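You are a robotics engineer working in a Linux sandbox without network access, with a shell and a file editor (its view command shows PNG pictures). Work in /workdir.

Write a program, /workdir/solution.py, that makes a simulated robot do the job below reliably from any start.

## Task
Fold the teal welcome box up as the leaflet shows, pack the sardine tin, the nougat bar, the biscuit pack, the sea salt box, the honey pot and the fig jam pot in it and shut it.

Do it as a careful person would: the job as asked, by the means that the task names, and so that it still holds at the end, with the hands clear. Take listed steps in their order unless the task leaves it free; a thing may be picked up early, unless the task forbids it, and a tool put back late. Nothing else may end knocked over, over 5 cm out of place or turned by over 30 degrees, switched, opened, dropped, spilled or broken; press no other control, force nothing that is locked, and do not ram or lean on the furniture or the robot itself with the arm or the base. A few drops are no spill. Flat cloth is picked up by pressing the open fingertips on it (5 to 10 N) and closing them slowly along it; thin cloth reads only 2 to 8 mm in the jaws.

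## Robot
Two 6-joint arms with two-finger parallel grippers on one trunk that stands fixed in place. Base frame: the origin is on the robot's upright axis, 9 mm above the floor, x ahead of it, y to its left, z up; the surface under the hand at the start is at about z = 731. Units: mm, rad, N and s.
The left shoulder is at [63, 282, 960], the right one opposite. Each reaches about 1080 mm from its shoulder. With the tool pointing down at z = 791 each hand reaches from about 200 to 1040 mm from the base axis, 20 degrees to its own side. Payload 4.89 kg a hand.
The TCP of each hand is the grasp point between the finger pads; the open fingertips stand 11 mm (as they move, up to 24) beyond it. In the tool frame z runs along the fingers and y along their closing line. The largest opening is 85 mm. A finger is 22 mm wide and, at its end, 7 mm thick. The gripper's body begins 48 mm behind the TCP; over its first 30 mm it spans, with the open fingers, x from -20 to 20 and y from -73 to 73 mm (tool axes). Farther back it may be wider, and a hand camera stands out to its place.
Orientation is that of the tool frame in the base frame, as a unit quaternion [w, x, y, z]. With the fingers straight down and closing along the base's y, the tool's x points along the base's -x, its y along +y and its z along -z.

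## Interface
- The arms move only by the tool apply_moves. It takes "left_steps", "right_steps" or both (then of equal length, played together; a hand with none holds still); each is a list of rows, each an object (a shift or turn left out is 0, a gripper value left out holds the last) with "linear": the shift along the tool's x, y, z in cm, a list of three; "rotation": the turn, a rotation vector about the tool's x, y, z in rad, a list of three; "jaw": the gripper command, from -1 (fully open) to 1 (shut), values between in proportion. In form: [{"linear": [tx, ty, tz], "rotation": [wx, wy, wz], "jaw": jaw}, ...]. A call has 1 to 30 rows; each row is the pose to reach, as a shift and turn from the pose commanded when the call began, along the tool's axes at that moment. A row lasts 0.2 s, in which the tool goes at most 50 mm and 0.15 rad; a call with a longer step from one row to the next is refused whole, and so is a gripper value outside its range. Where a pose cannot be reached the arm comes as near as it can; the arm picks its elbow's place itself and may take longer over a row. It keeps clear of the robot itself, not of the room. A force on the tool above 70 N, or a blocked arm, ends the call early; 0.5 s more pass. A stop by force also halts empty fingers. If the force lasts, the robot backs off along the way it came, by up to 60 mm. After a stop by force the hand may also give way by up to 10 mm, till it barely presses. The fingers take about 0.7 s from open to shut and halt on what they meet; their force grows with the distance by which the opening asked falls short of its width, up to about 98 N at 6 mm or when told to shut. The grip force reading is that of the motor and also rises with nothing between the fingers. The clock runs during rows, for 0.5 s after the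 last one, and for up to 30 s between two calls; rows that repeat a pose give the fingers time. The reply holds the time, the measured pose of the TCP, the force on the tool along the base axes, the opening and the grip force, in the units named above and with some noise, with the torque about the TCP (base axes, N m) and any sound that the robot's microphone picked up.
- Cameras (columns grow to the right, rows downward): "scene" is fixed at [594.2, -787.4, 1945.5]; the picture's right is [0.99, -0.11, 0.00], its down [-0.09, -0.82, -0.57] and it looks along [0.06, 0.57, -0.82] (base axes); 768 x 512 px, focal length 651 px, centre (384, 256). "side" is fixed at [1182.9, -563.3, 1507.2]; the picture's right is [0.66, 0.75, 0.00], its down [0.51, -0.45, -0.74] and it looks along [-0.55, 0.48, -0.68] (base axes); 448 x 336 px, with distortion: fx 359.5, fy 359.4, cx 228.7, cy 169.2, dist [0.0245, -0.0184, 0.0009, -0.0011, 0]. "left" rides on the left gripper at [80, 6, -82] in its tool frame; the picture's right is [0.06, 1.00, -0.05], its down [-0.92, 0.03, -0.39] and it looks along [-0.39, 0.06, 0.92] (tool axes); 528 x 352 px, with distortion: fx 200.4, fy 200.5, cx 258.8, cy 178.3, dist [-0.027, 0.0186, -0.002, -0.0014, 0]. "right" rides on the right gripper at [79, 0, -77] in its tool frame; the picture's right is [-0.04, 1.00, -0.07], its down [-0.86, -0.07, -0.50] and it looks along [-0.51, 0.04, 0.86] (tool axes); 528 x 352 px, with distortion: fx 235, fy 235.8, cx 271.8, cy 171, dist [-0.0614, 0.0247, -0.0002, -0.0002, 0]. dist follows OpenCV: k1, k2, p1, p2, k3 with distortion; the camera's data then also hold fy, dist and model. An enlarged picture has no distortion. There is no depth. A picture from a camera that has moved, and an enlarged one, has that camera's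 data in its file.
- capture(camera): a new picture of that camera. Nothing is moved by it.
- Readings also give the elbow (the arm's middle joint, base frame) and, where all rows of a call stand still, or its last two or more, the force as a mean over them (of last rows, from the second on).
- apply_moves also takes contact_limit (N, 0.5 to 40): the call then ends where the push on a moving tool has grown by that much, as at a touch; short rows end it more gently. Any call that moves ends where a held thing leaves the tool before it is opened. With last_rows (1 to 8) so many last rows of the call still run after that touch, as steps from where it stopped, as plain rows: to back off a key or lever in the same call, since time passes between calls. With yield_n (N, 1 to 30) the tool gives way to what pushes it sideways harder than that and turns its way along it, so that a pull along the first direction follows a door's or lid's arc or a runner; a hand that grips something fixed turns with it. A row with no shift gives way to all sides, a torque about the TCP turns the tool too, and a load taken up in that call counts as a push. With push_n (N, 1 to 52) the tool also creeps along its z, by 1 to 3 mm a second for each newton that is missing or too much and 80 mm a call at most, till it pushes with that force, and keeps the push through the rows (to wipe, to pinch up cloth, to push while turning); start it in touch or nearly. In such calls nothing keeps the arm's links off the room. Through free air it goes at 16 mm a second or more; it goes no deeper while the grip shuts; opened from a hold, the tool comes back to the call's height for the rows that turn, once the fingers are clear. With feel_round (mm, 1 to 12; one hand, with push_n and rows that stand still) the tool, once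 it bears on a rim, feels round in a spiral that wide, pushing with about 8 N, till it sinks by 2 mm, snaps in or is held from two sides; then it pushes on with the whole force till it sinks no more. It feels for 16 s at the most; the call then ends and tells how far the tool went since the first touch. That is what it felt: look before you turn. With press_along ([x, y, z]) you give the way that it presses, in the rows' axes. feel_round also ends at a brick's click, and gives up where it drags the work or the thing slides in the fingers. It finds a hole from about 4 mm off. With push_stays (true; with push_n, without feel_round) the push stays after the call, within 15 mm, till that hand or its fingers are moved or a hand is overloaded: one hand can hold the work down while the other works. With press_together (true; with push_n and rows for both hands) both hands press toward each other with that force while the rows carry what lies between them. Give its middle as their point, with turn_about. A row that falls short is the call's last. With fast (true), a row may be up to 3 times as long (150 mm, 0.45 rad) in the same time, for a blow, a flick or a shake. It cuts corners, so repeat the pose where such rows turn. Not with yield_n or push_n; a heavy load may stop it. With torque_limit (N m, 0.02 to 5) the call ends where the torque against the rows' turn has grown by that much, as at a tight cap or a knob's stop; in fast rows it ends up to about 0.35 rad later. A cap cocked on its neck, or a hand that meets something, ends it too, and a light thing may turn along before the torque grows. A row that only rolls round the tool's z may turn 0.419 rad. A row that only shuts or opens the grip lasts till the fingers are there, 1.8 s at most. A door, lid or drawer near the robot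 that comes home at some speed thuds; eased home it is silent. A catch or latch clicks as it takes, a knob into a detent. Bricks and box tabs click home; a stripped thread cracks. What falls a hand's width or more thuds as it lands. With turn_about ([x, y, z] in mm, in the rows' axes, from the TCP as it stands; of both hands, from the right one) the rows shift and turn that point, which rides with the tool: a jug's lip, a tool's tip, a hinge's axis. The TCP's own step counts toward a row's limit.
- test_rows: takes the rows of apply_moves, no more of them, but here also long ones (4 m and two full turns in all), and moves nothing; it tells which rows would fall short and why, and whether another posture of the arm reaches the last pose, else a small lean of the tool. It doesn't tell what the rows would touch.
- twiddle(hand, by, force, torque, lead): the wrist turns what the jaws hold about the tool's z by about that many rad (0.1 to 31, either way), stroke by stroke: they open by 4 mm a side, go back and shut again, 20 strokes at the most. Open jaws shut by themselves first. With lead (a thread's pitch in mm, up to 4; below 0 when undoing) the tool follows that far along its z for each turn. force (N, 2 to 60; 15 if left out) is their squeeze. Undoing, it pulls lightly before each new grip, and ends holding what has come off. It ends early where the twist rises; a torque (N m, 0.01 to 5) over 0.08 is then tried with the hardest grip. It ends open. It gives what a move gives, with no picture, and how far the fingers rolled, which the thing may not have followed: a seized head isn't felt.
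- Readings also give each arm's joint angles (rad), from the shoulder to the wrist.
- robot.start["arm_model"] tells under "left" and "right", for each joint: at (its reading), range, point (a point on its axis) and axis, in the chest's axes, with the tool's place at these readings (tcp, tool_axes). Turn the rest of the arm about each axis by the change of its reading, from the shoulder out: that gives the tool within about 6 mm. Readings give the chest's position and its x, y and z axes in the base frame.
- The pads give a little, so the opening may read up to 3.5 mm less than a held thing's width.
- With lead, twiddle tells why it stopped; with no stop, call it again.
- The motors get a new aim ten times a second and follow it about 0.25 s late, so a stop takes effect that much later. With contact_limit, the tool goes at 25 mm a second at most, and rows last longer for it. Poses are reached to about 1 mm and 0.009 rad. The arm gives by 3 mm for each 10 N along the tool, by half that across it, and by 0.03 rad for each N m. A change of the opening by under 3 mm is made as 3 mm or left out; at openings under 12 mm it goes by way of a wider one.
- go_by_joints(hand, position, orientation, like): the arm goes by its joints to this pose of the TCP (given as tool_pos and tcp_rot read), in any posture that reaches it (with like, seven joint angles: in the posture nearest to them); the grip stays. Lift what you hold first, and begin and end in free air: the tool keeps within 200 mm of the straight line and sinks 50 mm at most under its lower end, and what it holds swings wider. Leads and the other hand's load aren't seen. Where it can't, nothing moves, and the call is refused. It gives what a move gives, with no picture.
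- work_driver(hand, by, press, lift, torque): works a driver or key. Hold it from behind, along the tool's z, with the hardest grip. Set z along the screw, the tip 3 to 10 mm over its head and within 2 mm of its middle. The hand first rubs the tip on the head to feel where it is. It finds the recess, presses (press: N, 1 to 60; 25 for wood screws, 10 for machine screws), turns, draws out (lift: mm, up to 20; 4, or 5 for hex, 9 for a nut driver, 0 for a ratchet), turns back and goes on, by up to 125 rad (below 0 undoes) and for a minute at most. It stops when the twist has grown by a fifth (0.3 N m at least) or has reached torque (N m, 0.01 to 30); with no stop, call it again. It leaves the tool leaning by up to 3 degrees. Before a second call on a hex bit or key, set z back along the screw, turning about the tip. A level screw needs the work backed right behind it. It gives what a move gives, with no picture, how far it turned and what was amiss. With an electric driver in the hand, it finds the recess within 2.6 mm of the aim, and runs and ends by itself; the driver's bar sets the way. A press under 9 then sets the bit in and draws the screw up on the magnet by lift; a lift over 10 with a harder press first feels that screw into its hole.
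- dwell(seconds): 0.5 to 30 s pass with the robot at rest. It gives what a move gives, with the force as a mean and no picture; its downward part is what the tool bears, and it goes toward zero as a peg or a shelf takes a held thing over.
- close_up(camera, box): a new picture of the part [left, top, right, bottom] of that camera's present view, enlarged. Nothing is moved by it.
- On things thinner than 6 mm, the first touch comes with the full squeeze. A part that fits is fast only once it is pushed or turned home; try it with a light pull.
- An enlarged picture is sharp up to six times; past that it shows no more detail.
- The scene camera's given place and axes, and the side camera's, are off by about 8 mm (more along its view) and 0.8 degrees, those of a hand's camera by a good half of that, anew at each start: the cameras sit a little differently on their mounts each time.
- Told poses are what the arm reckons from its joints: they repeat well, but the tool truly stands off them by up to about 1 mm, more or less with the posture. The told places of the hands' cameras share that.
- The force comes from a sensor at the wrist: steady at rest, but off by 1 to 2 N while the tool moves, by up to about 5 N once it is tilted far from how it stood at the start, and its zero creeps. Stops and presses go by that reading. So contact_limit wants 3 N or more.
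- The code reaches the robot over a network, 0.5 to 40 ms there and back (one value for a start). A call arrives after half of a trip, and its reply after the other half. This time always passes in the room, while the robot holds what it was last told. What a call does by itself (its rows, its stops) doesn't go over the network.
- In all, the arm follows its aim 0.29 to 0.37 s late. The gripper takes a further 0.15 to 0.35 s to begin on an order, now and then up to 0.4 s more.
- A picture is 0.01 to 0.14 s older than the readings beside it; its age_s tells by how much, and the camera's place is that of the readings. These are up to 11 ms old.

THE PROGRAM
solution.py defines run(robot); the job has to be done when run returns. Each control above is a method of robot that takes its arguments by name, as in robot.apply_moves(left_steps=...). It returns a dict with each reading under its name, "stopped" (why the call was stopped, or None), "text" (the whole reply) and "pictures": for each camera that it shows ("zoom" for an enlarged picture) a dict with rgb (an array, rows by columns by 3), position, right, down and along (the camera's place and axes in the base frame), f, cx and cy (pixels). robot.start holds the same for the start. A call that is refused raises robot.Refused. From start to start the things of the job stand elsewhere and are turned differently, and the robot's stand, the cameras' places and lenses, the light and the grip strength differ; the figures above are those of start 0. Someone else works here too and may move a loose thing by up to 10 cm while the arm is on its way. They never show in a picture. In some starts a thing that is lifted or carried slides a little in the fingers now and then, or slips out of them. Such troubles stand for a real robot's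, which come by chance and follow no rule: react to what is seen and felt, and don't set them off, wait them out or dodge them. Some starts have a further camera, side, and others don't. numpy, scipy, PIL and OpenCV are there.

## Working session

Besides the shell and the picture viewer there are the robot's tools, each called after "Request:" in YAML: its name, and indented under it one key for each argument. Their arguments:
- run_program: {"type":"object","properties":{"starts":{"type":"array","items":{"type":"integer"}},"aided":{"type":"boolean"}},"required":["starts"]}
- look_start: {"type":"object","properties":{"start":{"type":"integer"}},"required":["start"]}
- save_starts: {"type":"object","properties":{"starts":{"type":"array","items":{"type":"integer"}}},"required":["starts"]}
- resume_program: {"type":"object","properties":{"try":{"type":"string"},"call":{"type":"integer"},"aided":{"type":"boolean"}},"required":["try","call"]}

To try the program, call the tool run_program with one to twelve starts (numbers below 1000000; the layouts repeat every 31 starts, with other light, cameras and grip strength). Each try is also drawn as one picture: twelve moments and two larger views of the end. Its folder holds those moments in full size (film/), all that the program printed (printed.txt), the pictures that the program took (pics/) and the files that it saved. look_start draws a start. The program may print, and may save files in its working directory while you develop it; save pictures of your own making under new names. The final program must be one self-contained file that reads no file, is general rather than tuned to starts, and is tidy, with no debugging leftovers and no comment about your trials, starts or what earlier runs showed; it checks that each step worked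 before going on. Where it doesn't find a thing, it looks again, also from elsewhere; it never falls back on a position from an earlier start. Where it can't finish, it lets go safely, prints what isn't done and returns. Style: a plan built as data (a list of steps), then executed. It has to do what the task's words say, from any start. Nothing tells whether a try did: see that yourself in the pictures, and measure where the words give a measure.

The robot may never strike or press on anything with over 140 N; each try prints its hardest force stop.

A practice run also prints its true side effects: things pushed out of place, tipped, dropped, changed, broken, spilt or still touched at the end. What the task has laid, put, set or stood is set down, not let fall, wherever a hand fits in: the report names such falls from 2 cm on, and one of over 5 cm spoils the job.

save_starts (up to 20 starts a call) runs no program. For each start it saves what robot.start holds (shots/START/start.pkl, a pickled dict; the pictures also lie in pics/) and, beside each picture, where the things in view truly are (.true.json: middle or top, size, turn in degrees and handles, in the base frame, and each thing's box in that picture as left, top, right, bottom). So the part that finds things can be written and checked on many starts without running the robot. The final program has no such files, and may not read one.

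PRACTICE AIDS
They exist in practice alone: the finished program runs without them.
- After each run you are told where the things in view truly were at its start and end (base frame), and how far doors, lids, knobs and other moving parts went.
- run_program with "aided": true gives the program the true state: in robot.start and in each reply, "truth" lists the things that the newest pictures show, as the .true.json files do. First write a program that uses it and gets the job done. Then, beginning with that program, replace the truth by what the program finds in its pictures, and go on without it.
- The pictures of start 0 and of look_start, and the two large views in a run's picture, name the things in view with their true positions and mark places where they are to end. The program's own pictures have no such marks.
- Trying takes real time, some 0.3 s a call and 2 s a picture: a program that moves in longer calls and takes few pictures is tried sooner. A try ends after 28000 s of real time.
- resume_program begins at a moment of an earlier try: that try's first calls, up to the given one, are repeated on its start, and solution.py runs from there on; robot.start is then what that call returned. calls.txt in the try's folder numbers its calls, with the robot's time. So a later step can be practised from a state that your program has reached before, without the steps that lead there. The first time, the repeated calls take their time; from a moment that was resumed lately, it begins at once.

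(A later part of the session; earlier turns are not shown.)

```bash
cd /workdir; sed -n 350,396p src/p1_core.py; sed -n 1,20p src/p2_box.py; cat src/p3_things.py src/p4_survey.py
```

```text
    def rest_pose(self, hand):
        """Out of the other hand's way, with a view of the hand's own half of the table."""
        place = self.frame.from_base(vec(600, -SIDE[hand] * 400, self.frame.origin[2] + 350))
        return place, self.frame.rot.T @ tool(180, -12), 0

    def rest(self, *hands, height=180.0):
        self.move_together({hand: self.route(hand, self.rest_pose(hand), height) for hand in hands}, wait=1)
        for hand in hands:
            self.settle(hand)

    def lower(self, hand, pose, limit, **options):
        """Go down gently till something is met; returns how far above the pose that was."""
        self.move(hand, pose, step=4, contact_limit=limit, **options)
        self.settle(hand)
        return self.pose(hand)[0][2] - pose[0][2]

    def touch(self, hand, place, rot):
        """Set the shut fingers on the flat card; returns the force reading from before the touch."""
        self.travel(hand, against(vec(*place, 14), Z, rot))
        free = self.force(hand)
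        for depth in (-3, -7, -11):
            self.move(hand, against(vec(*place, depth), Z, rot), step=4)
            if (self.force(hand) - free)[2] > 5:
                return free
        raise Trouble("the card is not felt where it was seen")

    def press(self, hand, place, rot, force):
        """Hold the card down, with no sideways push, until the hand is moved again."""
        free, shift = self.touch(hand, place, rot), np.zeros(3)
        self.settle(hand)
        self.pressing.add(hand)
        for _ in range(3):
            self.move(hand, (self.pose(hand)[0] + shift, rot, None), wait=4,
                      push_n=force, push_stays=True, press_along=(-Z @ rot).tolist())
            felt = self.force(hand) - free
            if np.hypot(*felt[:2]) < 3 and felt[2] > 0.8 * force:
                break
            shift = vec(*felt[:2], 0) / 3.5

    def lift_off(self, hand):
        if hand in self.pressing:
            self.pressing.remove(hand)
            self.settle(hand)
            tip, rot = self.pose(hand)
            self.move(hand, (tip + 100 * Z, rot, None), step=25, wait=1)
            self.settle(hand)


# ---------------------------------------------------------------------------------- the box

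HALF_X, HALF_Y, LID_HALF = 96.5, 86.5, 92.0
WALL, LID, FLAP, CARD = 49.1, 163.0, 40.2, 3.0
SIDE_EDGE, FRONT_EDGE, FLAP_EDGE, EAR_HINGE = 145.6, -189.3, 338.8, 83.3


def blank_panels():
    """Each panel's parent, the way it extends from its crease, and its outline, beginning on the crease."""
    def mirrored(*corners):
        return np.array([*corners, *((-x, y) for x, y in corners[::-1])])

    panels = {"floor": (None, Y, mirrored((HALF_X, -HALF_Y), (HALF_X, HALF_Y))),
              "front wall": ("floor", -Y, mirrored((98, -HALF_Y), (98, -135.7))),
              "wall top": ("front wall", -Y, mirrored((93.5, -135.7), (93.5, -142.5))),
              "inner wall": ("wall top", -Y, mirrored((93.5, -142.5), (90.5, FRONT_EDGE))),
              "back wall": ("floor", Y, mirrored((HALF_X, HALF_Y), (HALF_X, 135.6))),
              "lid": ("back wall", Y, mirrored((LID_HALF, 135.6), (LID_HALF, 298.6))),
              "flap": ("lid", Y, mirrored((86.5, 298.6), (75.5, FLAP_EDGE)))}

# ---------------------------------------------------------------------------------- seeing the things

@dataclass
class Thing:
    """A thing to pack: its looks, its size (length, width, height) and, once seen, its foot's frame."""
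    name: str
    size: np.ndarray
    paint: str
    painted_share: float = 1.0
    carton: bool = True  # a carton is frail, and painted on its sides too
    lid: str = None  # a round pot has a lid of this colour round its painted label
    frame: Frame = None

    def outline(self):
        if self.lid:
            return np.column_stack(cos_sin(np.arange(0, 360, 22.5))) * self.size[0] / 2
        return rectangle(-1, 1, -1, 1) * self.size[:2] / 2

    def painted_outline(self):
        return self.outline() * self.painted_share

    def footprint(self):
        return self.frame.to_base(raised(self.outline(), 0))

    def rim(self):
        return np.vstack([self.footprint(), self.frame.to_base(raised(rim_points(self.outline(), 6)[0], 0))])


THINGS = {thing.name: thing for thing in (
    Thing("sardine tin", vec(83, 49, 22), "blue", 0.91, False),
    Thing("nougat bar", vec(81, 32.5, 22), "red"),
    Thing("biscuit pack", vec(66, 44.5, 30), "green"),
    Thing("sea salt box", vec(42, 42, 34), "white"),
    Thing("honey pot", vec(42, 42, 38), "white", 0.76, False, "gold"),
    Thing("fig jam pot", vec(42, 42, 38), "white", 0.76, False, "purple"))}

CELL = 3.0  # of the maps of the table


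def colour_maps(view, table_points):
    """How much each pixel looks like the table and like each paint, judged against the table's colour."""
    rgb = cv2.GaussianBlur(view.rgb, (0, 0), 0.6) + 8
    pixels = view.project(table_points[~view.hidden(table_points)])
    colours = sample(rgb, pixels)[sample(view.teal, pixels) < 0.1]
    wood = np.median(colours if len(colours) > 10 else rgb.reshape(-1, 3), 0)
    tint, wood_tint = -np.diff(np.log(rgb)), -np.diff(np.log(wood))
    redness, yellowness = np.moveaxis(tint, -1, 0)
    red, light, blue = np.moveaxis(rgb / wood[[0, 1, 1]], -1, 0)
    strength = max(np.linalg.norm(wood_tint), 0.1)
    along, across = tint @ wood_tint / strength ** 2, abs(tint @ (wood_tint[::-1] * (1, -1))) / strength
    maps = {
        "table": ramp(abs(along - 1.35), 0.85, 0.65) * ramp(across - 0.1 * strength, 0.09, 0.05) * ramp(light, 0.4, 0.55),
        "strange": np.log1p(np.hypot(np.linalg.norm(tint - wood_tint, axis=2) / 0.2, ramp(light, 1, 0.4))),
        "wood": ramp(along, 0.45, 0.7) * ramp(across, 0.3, 0.2) * ramp(light, 0.25, 0.4),
        "white": ramp(along, 0.7, 0.4) * ramp(np.hypot(redness, yellowness), 0.4, 0.28) * ramp(light, 0.35, 0.6),
        "blue": ramp(yellowness, -0.14, -0.3) * ramp(redness, -0.05, -0.2) * ramp(blue, 0.2, 0.4),
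        "red": ramp(redness - wood_tint[0], 0.18, 0.45) * ramp(red, 0.3, 0.55),
        "green": ramp(redness - wood_tint[0] / 2, 0, -0.12) * ramp(yellowness, 0.22, 0.4),
        "gold": ramp(yellowness, 0.25, 0.5) * ramp(redness, 0, 0.08) * ramp(light, 0.5, 0.7),
        "purple": ramp(light, 0.8, 0.5) * ramp(redness, 0.1, 0.3)}
    maps["ground"] = np.maximum(maps["wood"], view.teal)
    return {name: image.astype(np.float32) for name, image in maps.items()}


def stencil(outline, inner, outer):
    """An averaging filter over the band between two distances from an outline."""
    cells = np.arange(-24, 25) * CELL
    distance = outside(np.stack(np.meshgrid(cells, cells, indexing="ij"), -1), outline)
    weight = ramp(distance, inner - 1.5, inner + 1.5) * ramp(distance, outer + 1.5, outer - 1.5)
    return (weight / weight.sum()).astype(np.float32)


def grid_around(centre, span_x, span_y):
    cells = np.meshgrid(np.arange(-span_x, span_x, CELL), np.arange(-span_y, span_y, CELL), indexing="ij")
    return centre + raised(np.stack(cells, -1), 0)


def likeness(view, thing, grid):
    """For each cell: how much the thing seems to stand there (NaN if out of sight), and its turn."""
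    pixels = view.project(grid + thing.size[2] * (0.5 if thing.carton else 1) * Z)

    def mean(image, weights):
        return cv2.filter2D(np.nan_to_num(image), -1, weights)

    paint = without_print(np.nan_to_num(sample(view.colours[thing.paint], pixels)), 1 if thing.lid else 5)
    yaws = np.arange(0, 1 if thing.lid else 180, 15)
    outlines = [thing.painted_outline() @ turn(Z, -yaw)[:2, :2] for yaw in yaws]
    band = (9, 18) if thing.carton else (1, 6)
    paint = cv2.GaussianBlur(paint, (0, 0), 1.5) if thing.carton else paint
    scores = np.array([mean(paint, stencil(outline, -50, -1) - stencil(outline, *band)) for outline in outlines])
    circle = THINGS["honey pot"].outline()
    ground = sample(view.colours["ground"], pixels)
    score = scores.max(0) * ramp(mean(ground, stencil(circle, 30, 48)), 0.1, 0.3)
    if thing.lid:
        score *= ramp(mean(sample(view.colours[thing.lid], pixels), stencil(circle, -4, 0)), 0, 0.45)
    hidden = np.kron(view.hidden(grid[::4, ::4]), np.ones((4, 4), bool))[:len(grid), :grid.shape[1]]
    return np.where(np.isnan(ground) | hidden, np.nan, score), yaws[scores.argmax(0)]


def fit_thing(views, thing):
    """Fit the thing's painted shape to the views; returns it and the share of its edge that was found."""
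    scales = [view.focal[0] / np.linalg.norm(thing.frame.origin - view.place) for view in views]
    paints = [without_print(view.colours[thing.paint], 2 + (2 if thing.lid else 7) * scale)
              for view, scale in zip(views, scales)]

    def changed(scaled):
        x, y, yaw, wider, taller = scaled * (15, 15, 25, 0.05, 0.05)
        return replace(thing, frame=thing.frame.moved(x, y, yaw), size=thing.size * (1 + vec(wider, wider, taller)))

    def corners(view, guess):
        heights = (guess.size[2], 0) if thing.carton else guess.size[2:]
        return view.project(guess.frame.to_base(np.vstack([raised(guess.painted_outline(), z) for z in heights])))

    def match(view, paint, guess, reach):
        pixels = corners(view, guess)
        hull = cv2.convexHull(pixels.astype(np.float32), returnPoints=False)[:, 0]
        mixes, normals, pick = [], [], np.eye(len(pixels))
        for i, j, normal in zip(hull, np.roll(hull, -1), edge_normals(pixels[hull])):
            for share in np.linspace(0, 1, 3 + int(np.linalg.norm(pixels[i] - pixels[j]) / 4))[1:-1]:
                mixes.append(pick[i] * (1 - share) + pick[j] * share)
                normals.append(normal)
        mixes, normals, steps = np.array(mixes), np.array(normals), np.arange(-reach, reach + 0.1, 0.25)
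        profile = np.nan_to_num(sample(paint, (mixes @ pixels)[:, None] + steps[:, None] * normals[:, None]))
        gain = np.cumsum(profile - 0.45, 1)
        keep = (gain.max(1) > 0.5) & (gain.max(1) > gain[:, -1] + 0.5)
        found = mixes @ pixels + (steps[gain.argmax(1), None] + 0.125) * normals
        return (mixes[keep], found[keep], normals[keep]), len(keep)

    def misses(scaled, matches):
        guess = changed(scaled)
        return np.concatenate([*(np.sum((mixes @ corners(view, guess) - found) * normals, 1) / max(1, 1.6 * scale)
                                 for view, scale, (mixes, found, normals) in zip(views, scales, matches)),
                               np.tile(scaled / 4, 25)])

    scaled = np.zeros(5)
    for reach in (7, 5, 4, 3):
        matches, tried = zip(*(match(view, paint, changed(scaled), reach) for view, paint in zip(views, paints)))
        scaled = least_squares(misses, scaled, args=(matches,), loss="soft_l1", f_scale=reach / 4, max_nfev=15).x
    return changed(scaled), np.sum(abs(misses(scaled, matches)[:-125]) < 1.3) / sum(tried)


def stands_free(view, thing):
    """The share of the thing's surroundings that shows the table or the box."""
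    body = thing.frame.to_base(np.vstack([raised(thing.outline(), z) for z in (0, thing.size[2])]))
    pixels, normals = rim_points(cv2.convexHull(view.project(body).astype(np.float32))[:, 0], 2)
    margin = 1.5 + 5 * view.focal[0] / np.linalg.norm(thing.frame.origin - view.place)
    return np.nan_to_num(sample(view.colours["ground"], pixels + margin * normals)).mean()


def locate(views, thing, grid, prior=1.0):
    """The thing where it is most likely to stand on the grid, and how sure that is, from 0 to 1."""
    scores, yaws = map(np.array, zip(*(likeness(view, thing, grid) for view in views)))
    seen, scores = np.isfinite(scores).sum(0), np.nan_to_num(scores)
    near = np.array([cv2.dilate(score, np.ones((3, 3))) for score in scores])
    total = prior * (near.sum(0) / np.maximum(seen, min(len(views), 1.5)) + scores.max(0)) / 2
    best = thing, 0.0
    for _ in range(4):
        i, j = np.unravel_index(total.argmax(), total.shape)
        if total[i, j] <= max(best[1], 0.1):
            break
        frame = Frame(grid[i, j], yaws[scores[:, i, j].argmax(), i, j])
        clear = [view for view, score in zip(views, near[:, i, j]) if score > 0.6 * near[:, i, j].max()]
        guess, share = max((fit_thing(clear, replace(thing, frame=frame.moved(0, 0, yaw)))
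                            for yaw in ((0, 60, 120) if thing.carton else (0,))), key=lambda fit: fit[1])
        free = ramp(np.mean([stands_free(view, guess) for view in clear]), 0.1, 0.6)
        best = max(best, (guess, total[i, j] * share ** 2 * free), key=lambda found: found[1])
        total[max(i - 10, 0):i + 11, max(j - 10, 0):j + 11] = 0
    return best

# ---------------------------------------------------------------------------------- the table

MAP_MIDDLE, MAP_SPAN = vec(810, 0), vec(450, 900)


class Job:
    """The robot and all that it knows about the work."""

    def __init__(self, robot):
        self.arms = Arms(robot)
        self.angles = dict.fromkeys(PANELS, 0.0)
        self.eyes = Eyes(self.arms, self.angles)
        self.views, self.things = [], {}
        self.table_points = self.table_outline = self.work_place = self.carrier = None
        self.fixtures = np.zeros((2 * MAP_SPAN).astype(int), np.float32)

    def look(self, camera):
        view = self.eyes.look(camera)
        view.colours = colour_maps(view, self.table_points)
        tray = view.project(self.arms.frame.to_base(np.vstack([raised(PANELS["floor"][2], z) for z in (0, WALL)])))
        cv2.fillConvexPoly(view.colours["ground"], cv2.convexHull(np.clip(tray, -2000, 2000).astype(np.int32)), 1)
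        return view

    def relief(self, without=None):
        others = [thing for name, thing in self.things.items() if name != without]
        return Relief(self.fixtures, self.arms.frame, self.angles, others)


class Relief:
    """A map of heights over the table, one cell to the millimetre."""

    def __init__(self, fixtures, frame, angles=None, things=()):
        self.corner = vec(*(MAP_MIDDLE - MAP_SPAN), frame.origin[2])
        self.grown = {0: fixtures.copy()}
        for name, (rot, shift) in (panel_poses(frame, angles) if angles else {}).items():
            self.add(raised(filled(PANELS[name][2]), CARD) @ rot.T + shift)
            self.add(raised(rim_points(PANELS[name][2], 1)[0], 0) @ rot.T + shift)
        for thing in things:
            self.add(thing.frame.to_base(raised(filled(thing.outline()), thing.size[2])))

    def cells(self, points):
        cells = np.clip(np.rint(points[..., :2] - self.corner[:2]), 0, 2 * MAP_SPAN - 1).astype(int)
        return cells[..., 0], cells[..., 1]

    def add(self, points):
        np.maximum.at(self.grown[0], self.cells(points), points[:, 2] - self.corner[2])

    def depth(self, points, margin):
        """How far the deepest of the points lies under what stands within the margin of it."""
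        if margin not in self.grown:
            disc = cv2.getStructuringElement(cv2.MORPH_ELLIPSE, (2 * margin + 1,) * 2)
            self.grown[margin] = cv2.dilate(self.grown[0], disc)
        return np.max(self.grown[margin][self.cells(points)] - points[..., 2], -1) + self.corner[2]


def filled(outline):
    spans = [np.arange(low, high, 0.8) for low, high in zip(outline.min(0), outline.max(0))]
    points = np.stack(np.meshgrid(*spans), -1).reshape(-1, 2)
    return points[outside(points, outline) <= 0]


def hand_at(frame, pose):
    """The hand's points in the base frame at a pose in this frame."""
    return hand_points(round(pose[2])) @ (frame.rot @ pose[1]).T + frame.to_base(pose[0])


def find_blank(job):
    """Find the flat box and, from several views of it and a touch, how the cameras really sit."""
    arms, eyes = job.arms, job.eyes
    cameras = tuple(eyes.errors)
    eyes.errors = dict.fromkeys(cameras, np.zeros(6))
    arms.rest(*HANDS)
    job.views = [eyes.look(camera) for camera in cameras]
    eyes.search(job.views, 320, 60)
    if np.divide(*eyes.fit(job.views, 10, cameras, (16, 10, 6, 3))).max() < 0.6:
        raise Trouble("the flat box is not found")
    for hand, y in (("left", -10), ("right", 150)):
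        for tip, rot in (((60, y, 130), tool(0, 18)), ((50, y - 40, 110), tool(85, 0, -20)),
                         ((50, y + 40, 110), tool(-85, 0, 20))):
            arms.hover(hand, tip, rot, 0)
            job.views.append(eyes.look(hand))
        if hand == "right":
            rot = arms.within_reach(hand, (vec(0, 60, 50), tool(), 0))[1]
            arms.travel(hand, (vec(0, 60, 50), rot, 0))
            arms.frame = arms.frame.moved(0, 0, z=arms.lower(hand, (vec(0, 60, CARD - 40), rot, 0), 6) - 40)
            arms.touch(hand, (0, 60), rot)
            tip, rot = arms.pose(hand)
            arms.frame = arms.frame.moved(0, 0, z=(tip + SHUT_TIP @ rot.T)[:, 2].min() - CARD)
        arms.rest(hand)
    eyes.errors = dict.fromkeys(cameras, np.zeros(6))
    shares = np.divide(*eyes.fit(job.views, 0.1, cameras))
    if min(*shares[3:], shares[:2].max()) < 0.8:
        raise Trouble("the views of the box do not agree")


def on_map(view, image, points):
    return np.where(view.hidden(points), np.nan, sample(image, view.project(points)))


def table_outline(views, grid, middle):
    """The rectangle around the middle along whose sides the table's colour ends in all views."""
    slopes = []
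    for view in views:
        strange = on_map(view, np.where(cv2.dilate(view.teal, np.ones((7, 7))) > 0.3, np.nan, view.colours["strange"]), grid)
        slopes.append(np.stack(np.gradient(strange), -1).reshape(-1, 2))
    slope, cells = np.nansum(slopes, 0) / np.maximum(np.isfinite(slopes).sum(0), 2), (grid - middle).reshape(-1, 3)[:, :2]

    def edge(angle, nearest):
        way = vec(*cos_sin(angle))
        steps = np.bincount(np.clip(cells @ way / 6, 0, 199).astype(int), slope @ way, 200)
        steps = np.convolve(steps, (0.5, 1, 0.5), "same") * (np.arange(200) > nearest / 6)
        return steps.max(), steps.argmax() * 6 + 3

    yaw = max(range(130, 231), key=lambda yaw: edge(yaw, 100)[0] + edge(yaw - 90, 200)[0] + edge(yaw + 180, 150)[0])
    near, left = edge(yaw, 100)[1], edge(yaw - 90, 260)[1]
    far, right = edge(yaw + 180, 540 - near)[1], edge(yaw + 90, 1000 - left)[1]
    return Frame(middle, yaw).to_base(raised(rectangle(-far, near, -left, right), 0))[:, :2]


def map_table(job):
    """Find the table's outline and all that stands on it."""
    frame, views = job.arms.frame, job.views
    around, outward = rim_points(rectangle(-SIDE_EDGE, 60, FRONT_EDGE, FLAP_EDGE), 10)
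    job.table_points = frame.to_base(raised(around + 25 * outward, 0))
    for view in views:
        view.colours = colour_maps(view, job.table_points)
    grid = grid_around(vec(*MAP_MIDDLE, frame.origin[2]), *MAP_SPAN)[1::2, 1::2]
    job.table_outline = table_outline(views, grid, frame.origin)
    for name in reversed(THINGS):
        find_thing(job, name, views[:3])
    standing = outside(grid, job.table_outline) < -8
    job.table_points = grid[standing & (mean_of_seen([on_map(view, view.colours["table"], grid) for view in views]) > 0.5)][::7]
    for _, _, outline in PANELS.values():
        standing &= outside(frame.from_base(grid), outline) > 6
    for thing in job.things.values():
        standing &= outside(grid, thing.footprint()[:, :2]) > 15
    heights = np.zeros(standing.shape, np.float32)
    for z in range(0, 200, 25):
        standing[standing] = mean_of_seen([on_map(view, view.colours["wood"], grid[standing] + z * Z) for view in views]) < 0.25
        standing = cv2.morphologyEx(standing.astype(np.uint8), cv2.MORPH_OPEN, np.ones((6, 6))) > 0
        heights[standing] = z + 25
    job.fixtures = np.kron(heights, np.ones((6, 6), np.float32))


def look_at(job, point, distance=260):
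    """Bring the nearer hand's camera over a point in the base frame; the other hand makes way."""
    arms = job.arms
    hand = min(HANDS, key=lambda hand: np.linalg.norm(arms.shoulder[hand] - point))
    facing, point = heading(arms.shoulder[hand] - point) - arms.frame.yaw, arms.frame.from_base(point)
    relief = job.relief()
    for farther, lean in product((0, 40, 80, 120), range(0, 51, 5)):
        rot = turn(Z, facing) @ tool(0, lean)
        pose = point + rot @ (vec(-80, 0, 91) + (distance + farther) * vec(0.26, 0, -0.966)), rot, 85
        if arms.lack(hand, pose) < -5 and relief.depth(hand_at(arms.frame, pose), 15) < -15:
            fly(job, hand, pose, relief)
            return job.look(hand)
    raise Trouble("no camera can be brought over it")


def fly(job, hand, pose, relief, below=0.0, **options):
    """Travel to the pose, just high enough for the hand and for what hangs this far below the fingertips."""
    arms = job.arms
    if np.linalg.norm(arms.pose(OTHER[hand])[0] - arms.rest_pose(OTHER[hand])[0]) > 20:
        arms.rest(OTHER[hand])
    line = arms.frame.to_base(np.linspace(arms.pose(hand)[0], pose[0], 60) * (1, 1, 0))
    height = min(1.06 * relief.depth(line, 50), 175) + below + 16
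    arms.travel(hand, pose, height, **options)


def unclaimed(job, name, grid):
    """How likely each cell is as a thing's place: on the table, and where no other thing stands."""
    free = np.where(outside(grid, job.table_outline) < 20, 1, 0.5)
    for other in job.things.values():
        if other.name != name:
            free *= np.linalg.norm((grid - other.frame.origin)[..., :2], axis=-1) > 25
    return free


def find_near(job, name, point):
    """Look closely for a thing around a point; returns the view if it is there."""
    view = look_at(job, point + 20 * Z)
    grid = grid_around(point, 180, 180)
    thing, sureness = locate([view], THINGS[name], grid, unclaimed(job, name, grid))
    if sureness > 0.35 or sureness > 0.12 and np.linalg.norm(thing.frame.origin - point) < 10:
        job.things[name] = thing
        return view


def find_thing(job, name, views=None):
    """Look for a thing all over the table: from afar, then closely wherever it may be."""
    frame = job.arms.frame
    if not views:
        job.arms.rest(*HANDS)
        views = [job.look(camera) for camera in job.eyes.errors]
    grid = grid_around(vec(*MAP_MIDDLE, frame.origin[2]), *MAP_SPAN)
    thing, sureness = locate(views, THINGS[name], grid, unclaimed(job, name, grid))
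    if sureness > 0.45:
        job.things[name] = thing
        return
    places = frame.to_base([(x, y, 0) for y in (-300, 0, 250, 480) for x in (60, -150)])
    if not any(find_near(job, name, point) for point in [*([thing.frame.origin] if sureness else []), *places]):
        raise Trouble(f"the {name} is not found")
```

```bash
cd /workdir; cat src/p5_carry.py src/p7_plan.py
```

```text
# ---------------------------------------------------------------------------------- carrying things

# How the jaws may be skewed and tilted against a thing's faces, to get past its neighbours or to reach it.
SQUARE, ASKEW = [(0, 0)], list(product((0, 12, -12, 24, -24), (0, 6, -6, 12, -12)))


@dataclass(frozen=True)
class Grip:
    """How a hand holds a thing: leaning about the closing line, with the fingers this far down its sides."""
    hand: str
    lean: float
    depth: float
    lengthwise: bool

    def width(self, thing):
        return thing.size[0 if self.lengthwise else 1]

    def span(self, thing, rot):
        """How wide the thing is between jaws that are turned this way."""
        square = np.hypot(*rot[:2, 1]) if thing.lid else abs(rot[:2, 1]).max()
        return self.width(thing) + 0.6 * np.degrees(np.arccos(min(square, 1)))

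    def spins(self, thing):
        square = thing.size[0] < 1.1 * thing.size[1]
        return np.arange(0, 360, 15 if thing.lid else 90 if square else 180) + 90 * self.lengthwise

    def pose(self, thing, spin, play, side_lean=0.0):
        """The hand's pose in the thing's frame, open by `play` more than the thing is wide."""
        back = self.depth / 2 * np.tan(np.radians(self.lean))
        tip = turn(Z, spin) @ vec(-back, 0, thing.size[2] - self.depth)
        return tip, turn(Z, spin) @ turn(X, side_lean) @ tool(0, self.lean), min(self.width(thing) + play, 85)


def grips(thing):
    """All grips worth trying with what speaks against each, the best first."""
    deepest = min(0.6 * thing.size[2], 20)
    depths = [deepest] + [depth for depth in (15, 11.5, 9) if depth < deepest - 1]
    ways = (False, True) if 1.1 * thing.size[1] < thing.size[0] < 73 else (False,)
    ranked = [(abs(lean) / 10 + (lean < 0) / 2 + (deepest - depth) / 3 + lengthwise, Grip(hand, lean, depth, lengthwise))
              for hand, lean, depth, lengthwise in product(HANDS, range(-54, 55, 6), depths, ways)]
    return sorted(ranked, key=lambda pair: pair[0])


def lifted(pose, height, gap=None):
    return pose[0] + height * Z, pose[1], gap


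def fits(arms, hand, frame, pose, relief, margin, lift):
    return (arms.lack(hand, lifted(pose, lift, pose[2]), frame) < 0
            and relief.depth(hand_at(frame, pose), margin) < -1.5)


def way_to_take(arms, thing, grip, relief, slants):
    """The best pose in which to take the thing with this grip, as (cost, pose), or None."""
    def ways(skew, side_lean, play, margin):
        for spin in grip.spins(thing):
            pose = grip.pose(thing, spin + skew, play + 0.6 * abs(skew) + 0.2 * abs(side_lean), side_lean)
            if fits(arms, grip.hand, thing.frame, pose, relief, margin, 20):
                yield abs(wrap(thing.frame.yaw + spin - home)) / 120, pose

    toward = arms.shoulder[grip.hand] - thing.frame.origin
    home = heading(toward)
    if np.hypot(*toward[:2]) > 990 + 5 * abs(grip.lean):
        return None
    tries = [(abs(skew) / 3 + abs(side_lean) + 1.5 * (room[0] < 20), skew, side_lean, room)
             for (skew, side_lean), room in product(slants, ((24, 6), (14, 3))) if not (skew and thing.lid)]
    for cost, skew, side_lean, room in sorted(tries):
        best = min(ways(skew, side_lean, *room), key=lambda way: way[0], default=None)
        if best:
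            return cost + best[0], best[1]


def plan_move(arms, thing, relief, places, margin, slants):
    """The best (grip, pose to take, place, pose to put) that brings the thing to one of the places."""
    best, least = None, np.inf
    for cost, grip in grips(thing):
        if cost >= least:
            break
        take = way_to_take(arms, thing, grip, relief, slants)
        if not take or cost + take[0] >= least:
            continue
        for (place_cost, place), spin, tilt in product(places, grip.spins(thing), (0, 6, -6)):
            home = heading(arms.shoulder[grip.hand] - place.origin)
            total = cost + take[0] + place_cost + abs(tilt) / 10 + abs(wrap(place.yaw + spin - home)) / 120
            if total < least:
                pose = grip.pose(thing, spin, 5, tilt)
                pose = lifted(pose, grip.width(thing) / 2 * abs(cos_sin(tilt)[1]), pose[2])
                if fits(arms, grip.hand, place, pose, relief, margin, 55):
                    best, least = (grip, take[1], place, pose), total
    return best


def take(job, name, plan_for):
    """Pick a thing up as plan_for(thing) says, looking again just before; returns the plan."""
    arms = job.arms
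    for _ in range(4):
        view = find_near(job, name, job.things[name].frame.origin)
        if not view:
            find_thing(job, name)
            continue
        thing = job.things[name]
        plan = plan_for(thing)
        if not plan:
            return None
        grip, (tip, rot, gap) = plan[:2]

        def pose_at(thing):
            return arms.frame.from_base(thing.frame.to_base(tip)), arms.frame.rot.T @ thing.frame.rot @ rot, gap

        fly(job, grip.hand, arms.within_reach(grip.hand, lifted(pose_at(thing), 55, gap)), job.relief())
        thing, share = fit_thing([view, job.look(grip.hand)], thing)
        if share < 0.6:
            continue
        if thing.lid:
            thing.frame.yaw = job.things[name].frame.yaw
        job.things[name], pose = thing, pose_at(thing)
        arms.move(grip.hand, lifted(pose, 20))
        if arms.lower(grip.hand, pose, 8) < 4 and squeeze(arms, grip.hand, pose, grip.span(thing, rot), thing.carton):
            thing.size[:2] *= np.clip(arms.width(grip.hand) / grip.width(thing), 0.95, 1.03)
            job.carrier = grip.hand
            return plan
        arms.move(grip.hand, (*arms.pose(grip.hand), gap), wait=3)
        arms.move(grip.hand, arms.within_reach(grip.hand, lifted(pose, 55)))
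    raise Trouble(f"the {name} could not be gripped")


def squeeze(arms, hand, pose, width, frail):
    """Close the jaws in fine steps till they just lift a thing of this width or somewhat less."""
    touched = False
    for gap in np.arange(width + 3, 0.6 * width, -0.45):
        # The jaws make no move under 3 mm, so each step sets out from a wider opening.
        arms.move(hand, lifted(pose, 0, gap + 5), wait=1)
        arms.move(hand, lifted(pose, 0, gap), wait=2)
        touched |= arms.grip(hand) > 0.4
        if touched:
            # Pushed against the table, a thing that is held well does not slide in the fingers.
            free = arms.force(hand)
            arms.move(hand, lifted(pose, -3), wait=1)
            enough = 1.7 if frail and arms.grip(hand) > 1 else 3
            if (arms.force(hand) - free)[2] > enough or arms.grip(hand) > 5:
                arms.move(hand, lifted(pose, 14), step=9, wait=1, carrying=True)
                if arms.grip(hand) > 0.5:
                    return True
                arms.move(hand, lifted(pose, 14, gap + 5), wait=2)
    return False


def release(job, lift):
    arms, hand, job.carrier = job.arms, job.carrier, None
    pose = arms.pose(hand)
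    arms.move(hand, lifted(pose, 0, arms.width(hand) + 5), wait=3)
    arms.move(hand, lifted(pose, lift), step=20)


def put(job, name, grip, place, pose):
    """Carry the held thing to a place and set it down; in the box, the place follows the box."""
    arms, hand, thing = job.arms, grip.hand, job.things[name]
    foot, yaw = arms.frame.from_base(place.origin), place.yaw - arms.frame.yaw
    tip, rot = arms.frame.from_base(place.to_base(pose[0])), arms.frame.rot.T @ place.rot @ pose[1]
    fly(job, hand, (tip + 55 * Z, rot, None), job.relief(name), thing.size[2] - grip.depth, step=30, carrying=True)
    if foot[2] > 1:
        job.eyes.track_box(hand)
    # A thing that has slid along the fingers meets a neighbour on its way down: try a little to either side.
    for nudge in (0, 5, -5, 10, -10):
        pose = tip + nudge * unit(rot[:, 0] * (1, 1, 0)), rot, None
        arms.move(hand, lifted(pose, 55), step=20, carrying=True)
        short = arms.lower(hand, lifted(pose, -2), 4, carrying=True)
        if short < 12:
            break
    release(job, 55 - short)
    thing.frame = Frame(arms.frame.to_base(foot + (short >= 12) * short * Z), arms.frame.yaw + yaw)
    if short >= 12:
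        raise Trouble(f"the {name} rests on something else")


def slots(frame, thing, sizes):
    """Where in the box a thing may go, clear of the flap and the wings, as (cost, frame)."""
    length, width = thing.size[:2]
    behind = 78 - sizes["nougat bar"][1]
    pot = max(sizes["honey pot"][1], sizes["fig jam pot"][1])
    front = np.clip(behind - pot - 9 - sizes["sardine tin"][1], -62, -55)
    middle = (front + sizes["sardine tin"][1] + behind) / 2
    places = {"sardine tin": [(length / 2 - 83, front + width / 2)],
              "nougat bar": [(-24, 78 - width / 2)],
              "biscuit pack": [(82 - length / 2, width / 2 - 54)],
              "sea salt box": [(55, 38), (55, 54)],
              "honey pot": [(-55, middle)],
              "fig jam pot": [(3, middle), (-3, middle)]}[thing.name]
    return [(rank / 2, frame.moved(x, y, z=CARD)) for rank, (x, y) in enumerate(places)]


def spare_places(arms, thing, table, relief, wanted):
    """Nearby free places on the table, as (cost, frame), at which wanted(thing) holds."""
    spots = grid_around(thing.frame.origin, 330, 330)[::5, ::5].reshape(-1, 3)
    spots[:, 2] = arms.frame.origin[2]
    margin = int(thing.size[1] / 2 + 14)
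    spots = spots[(outside(spots, table) < -50) & (relief.depth(spots[:, None], margin) < 1)]
    places = []
    for spot in sorted(spots, key=lambda spot: np.linalg.norm(spot - thing.frame.origin)):
        toward = min((shoulder - spot for shoulder in arms.shoulder.values()), key=np.linalg.norm)
        if np.hypot(*toward[:2]) > 950 or any(np.linalg.norm(spot - place.origin) < 35 for _, place in places):
            continue
        for yaw in (0, 45, -45, 90):
            there = replace(thing, frame=Frame(spot, heading(toward) + yaw))
            if relief.depth(there.rim(), 12) < 1 and wanted(there):
                places.append((np.linalg.norm(spot - thing.frame.origin) / 100, there.frame))
                break
        if len(places) == 6:
            break
    return places


def handy(arms, thing, relief):
    """Whether the nearer hand can take the thing squarely, with about the lean that packing needs."""
    hand = min(HANDS, key=lambda hand: np.linalg.norm(arms.shoulder[hand] - thing.frame.origin))
    grip = Grip(hand, 15, 0.5 * thing.size[2], False)
    return any(fits(arms, hand, thing.frame, grip.pose(thing, spin, 24), relief, 6, 30) for spin in grip.spins(thing))


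def move_aside(job, name, wanted):
    def plan_for(thing):
        relief = job.relief(name)
        places = spare_places(job.arms, thing, job.table_outline, relief, wanted)
        return plan_move(job.arms, thing, relief, places, 4, ASKEW)

    plan = take(job, name, plan_for)
    if not plan:
        raise Trouble(f"there is no way to move the {name}")
    put(job, name, plan[0], *plan[2:])


def lies_in_box(job, name):
    """Whether the thing is seen on the box's floor, clear of where the flap and the wings go."""
    frame, carried = job.arms.frame, job.things[name]
    seen = any(find_near(job, name, point) for point in (carried.frame.origin, frame.to_base(CARD * Z)))
    job.things[name].size = carried.size
    return seen and outside(frame.from_base(job.things[name].footprint()), rectangle(-90, 90, -68, 84)).max() < 0


def pack(job, name):
    arms = job.arms

    def plan_for(thing):
        sizes = {other.name: other.size for other in job.things.values()}
        return plan_move(arms, thing, job.relief(name), slots(arms.frame, thing, sizes), 1, SQUARE)

    plan = take(job, name, plan_for)
    if not plan:
        relief = job.relief(name)
        move_aside(job, name, lambda thing: handy(arms, thing, relief))
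        plan = take(job, name, plan_for)
    if not plan:
        raise Trouble(f"there is no way to bring the {name} into the box")
    put(job, name, plan[0], *plan[2:])
    if not lies_in_box(job, name):
        raise Trouble(f"the {name} is not seen in its place in the box")


# ---------------------------------------------------------------------------------- making room

OPEN_BOX = {**dict.fromkeys(PANELS, 90.0), "floor": 0.0, "back wall": 25.0, "lid": 8.0, "flap": 58.0}
WORK_ZONES = [rectangle(-150, 150, -146, 143), rectangle(-97, 97, -196, 343), rectangle(-136, 136, 140, 290),
              rectangle(-60, 60, -228, 385), rectangle(-186, 186, -100, 100)]


def in_the_way(thing, start, goal):
    """Whether the thing lies where the blank is slid along or where the hands work on it."""
    rim = thing.rim()
    on_the_way = [Frame(start.origin + share * (goal.origin - start.origin), start.yaw + share * (goal.yaw - start.yaw))
                  for share in (0.35, 0.7)]
    return any(outside(frame.from_base(rim), zone).min() < 0 for frame, zone in
               [(start, rectangle(100, 186, -90, 0)), *product(on_the_way, WORK_ZONES[:3]), *product([goal], WORK_ZONES)])


def farthest_poses():
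    """The poses that stretch the arms most; of each list of (hand, pose), one has to be reached."""
    poses = {"left": [pry_poses("left")["front"], (vec(0, -45, 80), tool(), 20), (vec(0, -167, 65), tool(0, 0, -30), 47),
                      (vec(-140, -115, 85), tool(0, 21), 0), (vec(-55, 60, 75), tool(0, 24), 45),
                      (vec(-137, 40, 205), wing_tool(-1, 21), 0), (vec(-135, 150, 210), wing_tool(-1, 21), 0),
                      (vec(0, -167, 110), tool(-90), 26), (vec(0, -55, 105), tool(-90), 0)],
             "right": [pry_poses("right")["lid"], (vec(0, 360, 70), turn(X, -35) @ tool(-90), 26),
                       (vec(-140, 115, 85), tool(0, 21), 0), (vec(-45, -36, 75), tool(0, 24), 50),
                       (vec(0, 320, 25), tool(0, 0, 52), 0), (vec(0, 290, 130), tool(0, 0, 51), 85)]}
    return [[(hand, pry_poses(hand)["far side"]) for hand in HANDS],
            *([(hand, pose)] for hand in HANDS for pose in poses[hand])]


def room_to_edge(job, frame):
    """How far the box's floor lies inside the table's outline."""
    return -outside(frame.to_base(raised(PANELS["floor"][2], 0)), job.table_outline).max()


def work_place(job):
    """The nearest place for the blank at which both hands reach all of their work."""
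    arms, start = job.arms, job.arms.frame
    fixtures = Relief(job.fixtures, start)
    blank = raised(np.vstack([rim_points(outline, 15)[0] for _, _, outline in PANELS.values()]), 2)
    needs = farthest_poses()
    shifts = sorted((np.hypot(x, y) + 2.5 * abs(yaw), x, y, yaw) for x, y, yaw in
                    product(range(0, 121, 10), range(-100, 101, 10), range(-28, 29, 4)))
    best, least = None, np.inf
    for cost, *shift in shifts:
        if cost >= least:
            break
        goal = start.moved(*shift)
        reached = []
        for ways in needs:
            lack, pose = min(((arms.lack(hand, pose, goal), pose) for hand, pose in ways), key=lambda way: way[0])
            if lack > -6:
                break
            reached.append(hand_at(goal, pose))
        else:
            cost += 40 * sum(in_the_way(thing, start, goal) for thing in job.things.values())
            cost += 200 * sum(fixtures.depth(points, 4) > 1 for points in [goal.to_base(blank), *reached])
            cost += 10 * max(0, 25 - room_to_edge(job, goal))
            if cost < least:
                best, least = goal, cost
    if not best:
        raise Trouble("the box lies out of reach")
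    return best


def make_room(job):
    """Choose where to fold the box, and move aside what is in the way or could not be reached later."""
    arms, start = job.arms, job.arms.frame
    goal = job.work_place = work_place(job)
    for name in sorted(THINGS, key=lambda name: job.things[name].frame.origin[0]):
        thing = job.things[name]
        later = Relief(job.fixtures, goal, OPEN_BOX, [other for other in job.things.values() if other is not thing])
        reached = any(way_to_take(arms, thing, grip, later, ASKEW) for _, grip in grips(thing))
        if in_the_way(thing, start, goal) or not reached:
            move_aside(job, name, lambda there: handy(arms, there, later) and not in_the_way(
                replace(there, size=there.size + 16), start, goal))
            arms.rest(*HANDS)

# ---------------------------------------------------------------------------------- the plan

# What to do, how often to try it, the function that does it, and its arguments.
PLAN = [
    ("find the flat box", 3, find_blank),
    ("find the table and the things on it", 1, map_table),
    ("make room to work", 3, make_room),
    ("fold the near side up", 2, fold_side, "near side", 1),
    ("draw the box within reach", 2, draw_closer),
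    ("fold the far side up", 2, fold_side, "far side", -1),
    ("turn the far front ear in", 2, fold_ear, "far front ear", -1, "left"),
    ("turn the near front ear in", 2, fold_ear, "near front ear", 1, "left"),
    ("raise the front wall", 2, raise_front),
    ("roll the inner wall over the ears", 3, roll_front),
    ("turn the far back ear in", 2, fold_ear, "far back ear", -1, "right"),
    ("turn the near back ear in", 2, fold_ear, "near back ear", 1, "right"),
    ("raise the back wall", 2, raise_back),
    ("take the lid up", 2, take_lid),
    ("fold the far wing in", 2, fold_wing, "far wing", -1),
    ("fold the near wing in", 2, fold_wing, "near wing", 1),
    ("fold the flap", 1, fold_flap),
    *((f"pack the {name}", 4, pack, name) for name in THINGS),
    ("shut the lid", 3, shut_lid),
    ("leave the box clear of the table's edge", 1, push_back),
]


def hands_off(job):
    """Stop pressing on the box and set down what is being carried."""
    arms = job.arms
    for hand in HANDS:
        arms.lift_off(hand)
    if job.carrier:
        tip, rot = arms.pose(job.carrier)
        arms.lower(job.carrier, (vec(*tip[:2], 5), rot, None), 4)
        release(job, 40)


def attempt(job, tries, action, arguments):
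    for tries_left in reversed(range(tries)):
        try:
            return action(job, *arguments)
        except Trouble as trouble:
            if isinstance(trouble, Dropped):
                job.carrier = None
            if not tries_left:
                raise
            print(f"Trying again: {trouble}.")
            hands_off(job)


def open_jaws(job):
    arms = job.arms
    for hand in HANDS:
        if arms.width(hand) > arms.gap[hand] + 1:
            arms.settle(hand)
            arms.move(hand, (*arms.pose(hand), arms.width(hand) + 15), wait=4)
            arms.move(hand, arms.within_reach(hand, lifted(arms.pose(hand), 80)), step=15, wait=2)


def withdraw(job):
    job.arms.rest(*HANDS, height=270)


def run(robot):
    job = Job(robot)
    for number, (_, tries, action, *arguments) in enumerate(PLAN):
        try:
            attempt(job, tries, action, arguments)
        except (Trouble, robot.Refused) as trouble:
            print(f"Stopped: {trouble}. Not done: {'; '.join(step[0] for step in PLAN[number:])}.")
            break
    else:
        print("The box is folded, packed and shut.")
    for action in (hands_off, open_jaws, withdraw):
        with suppress(Trouble, robot.Refused):
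            attempt(job, 2, action, ())
```

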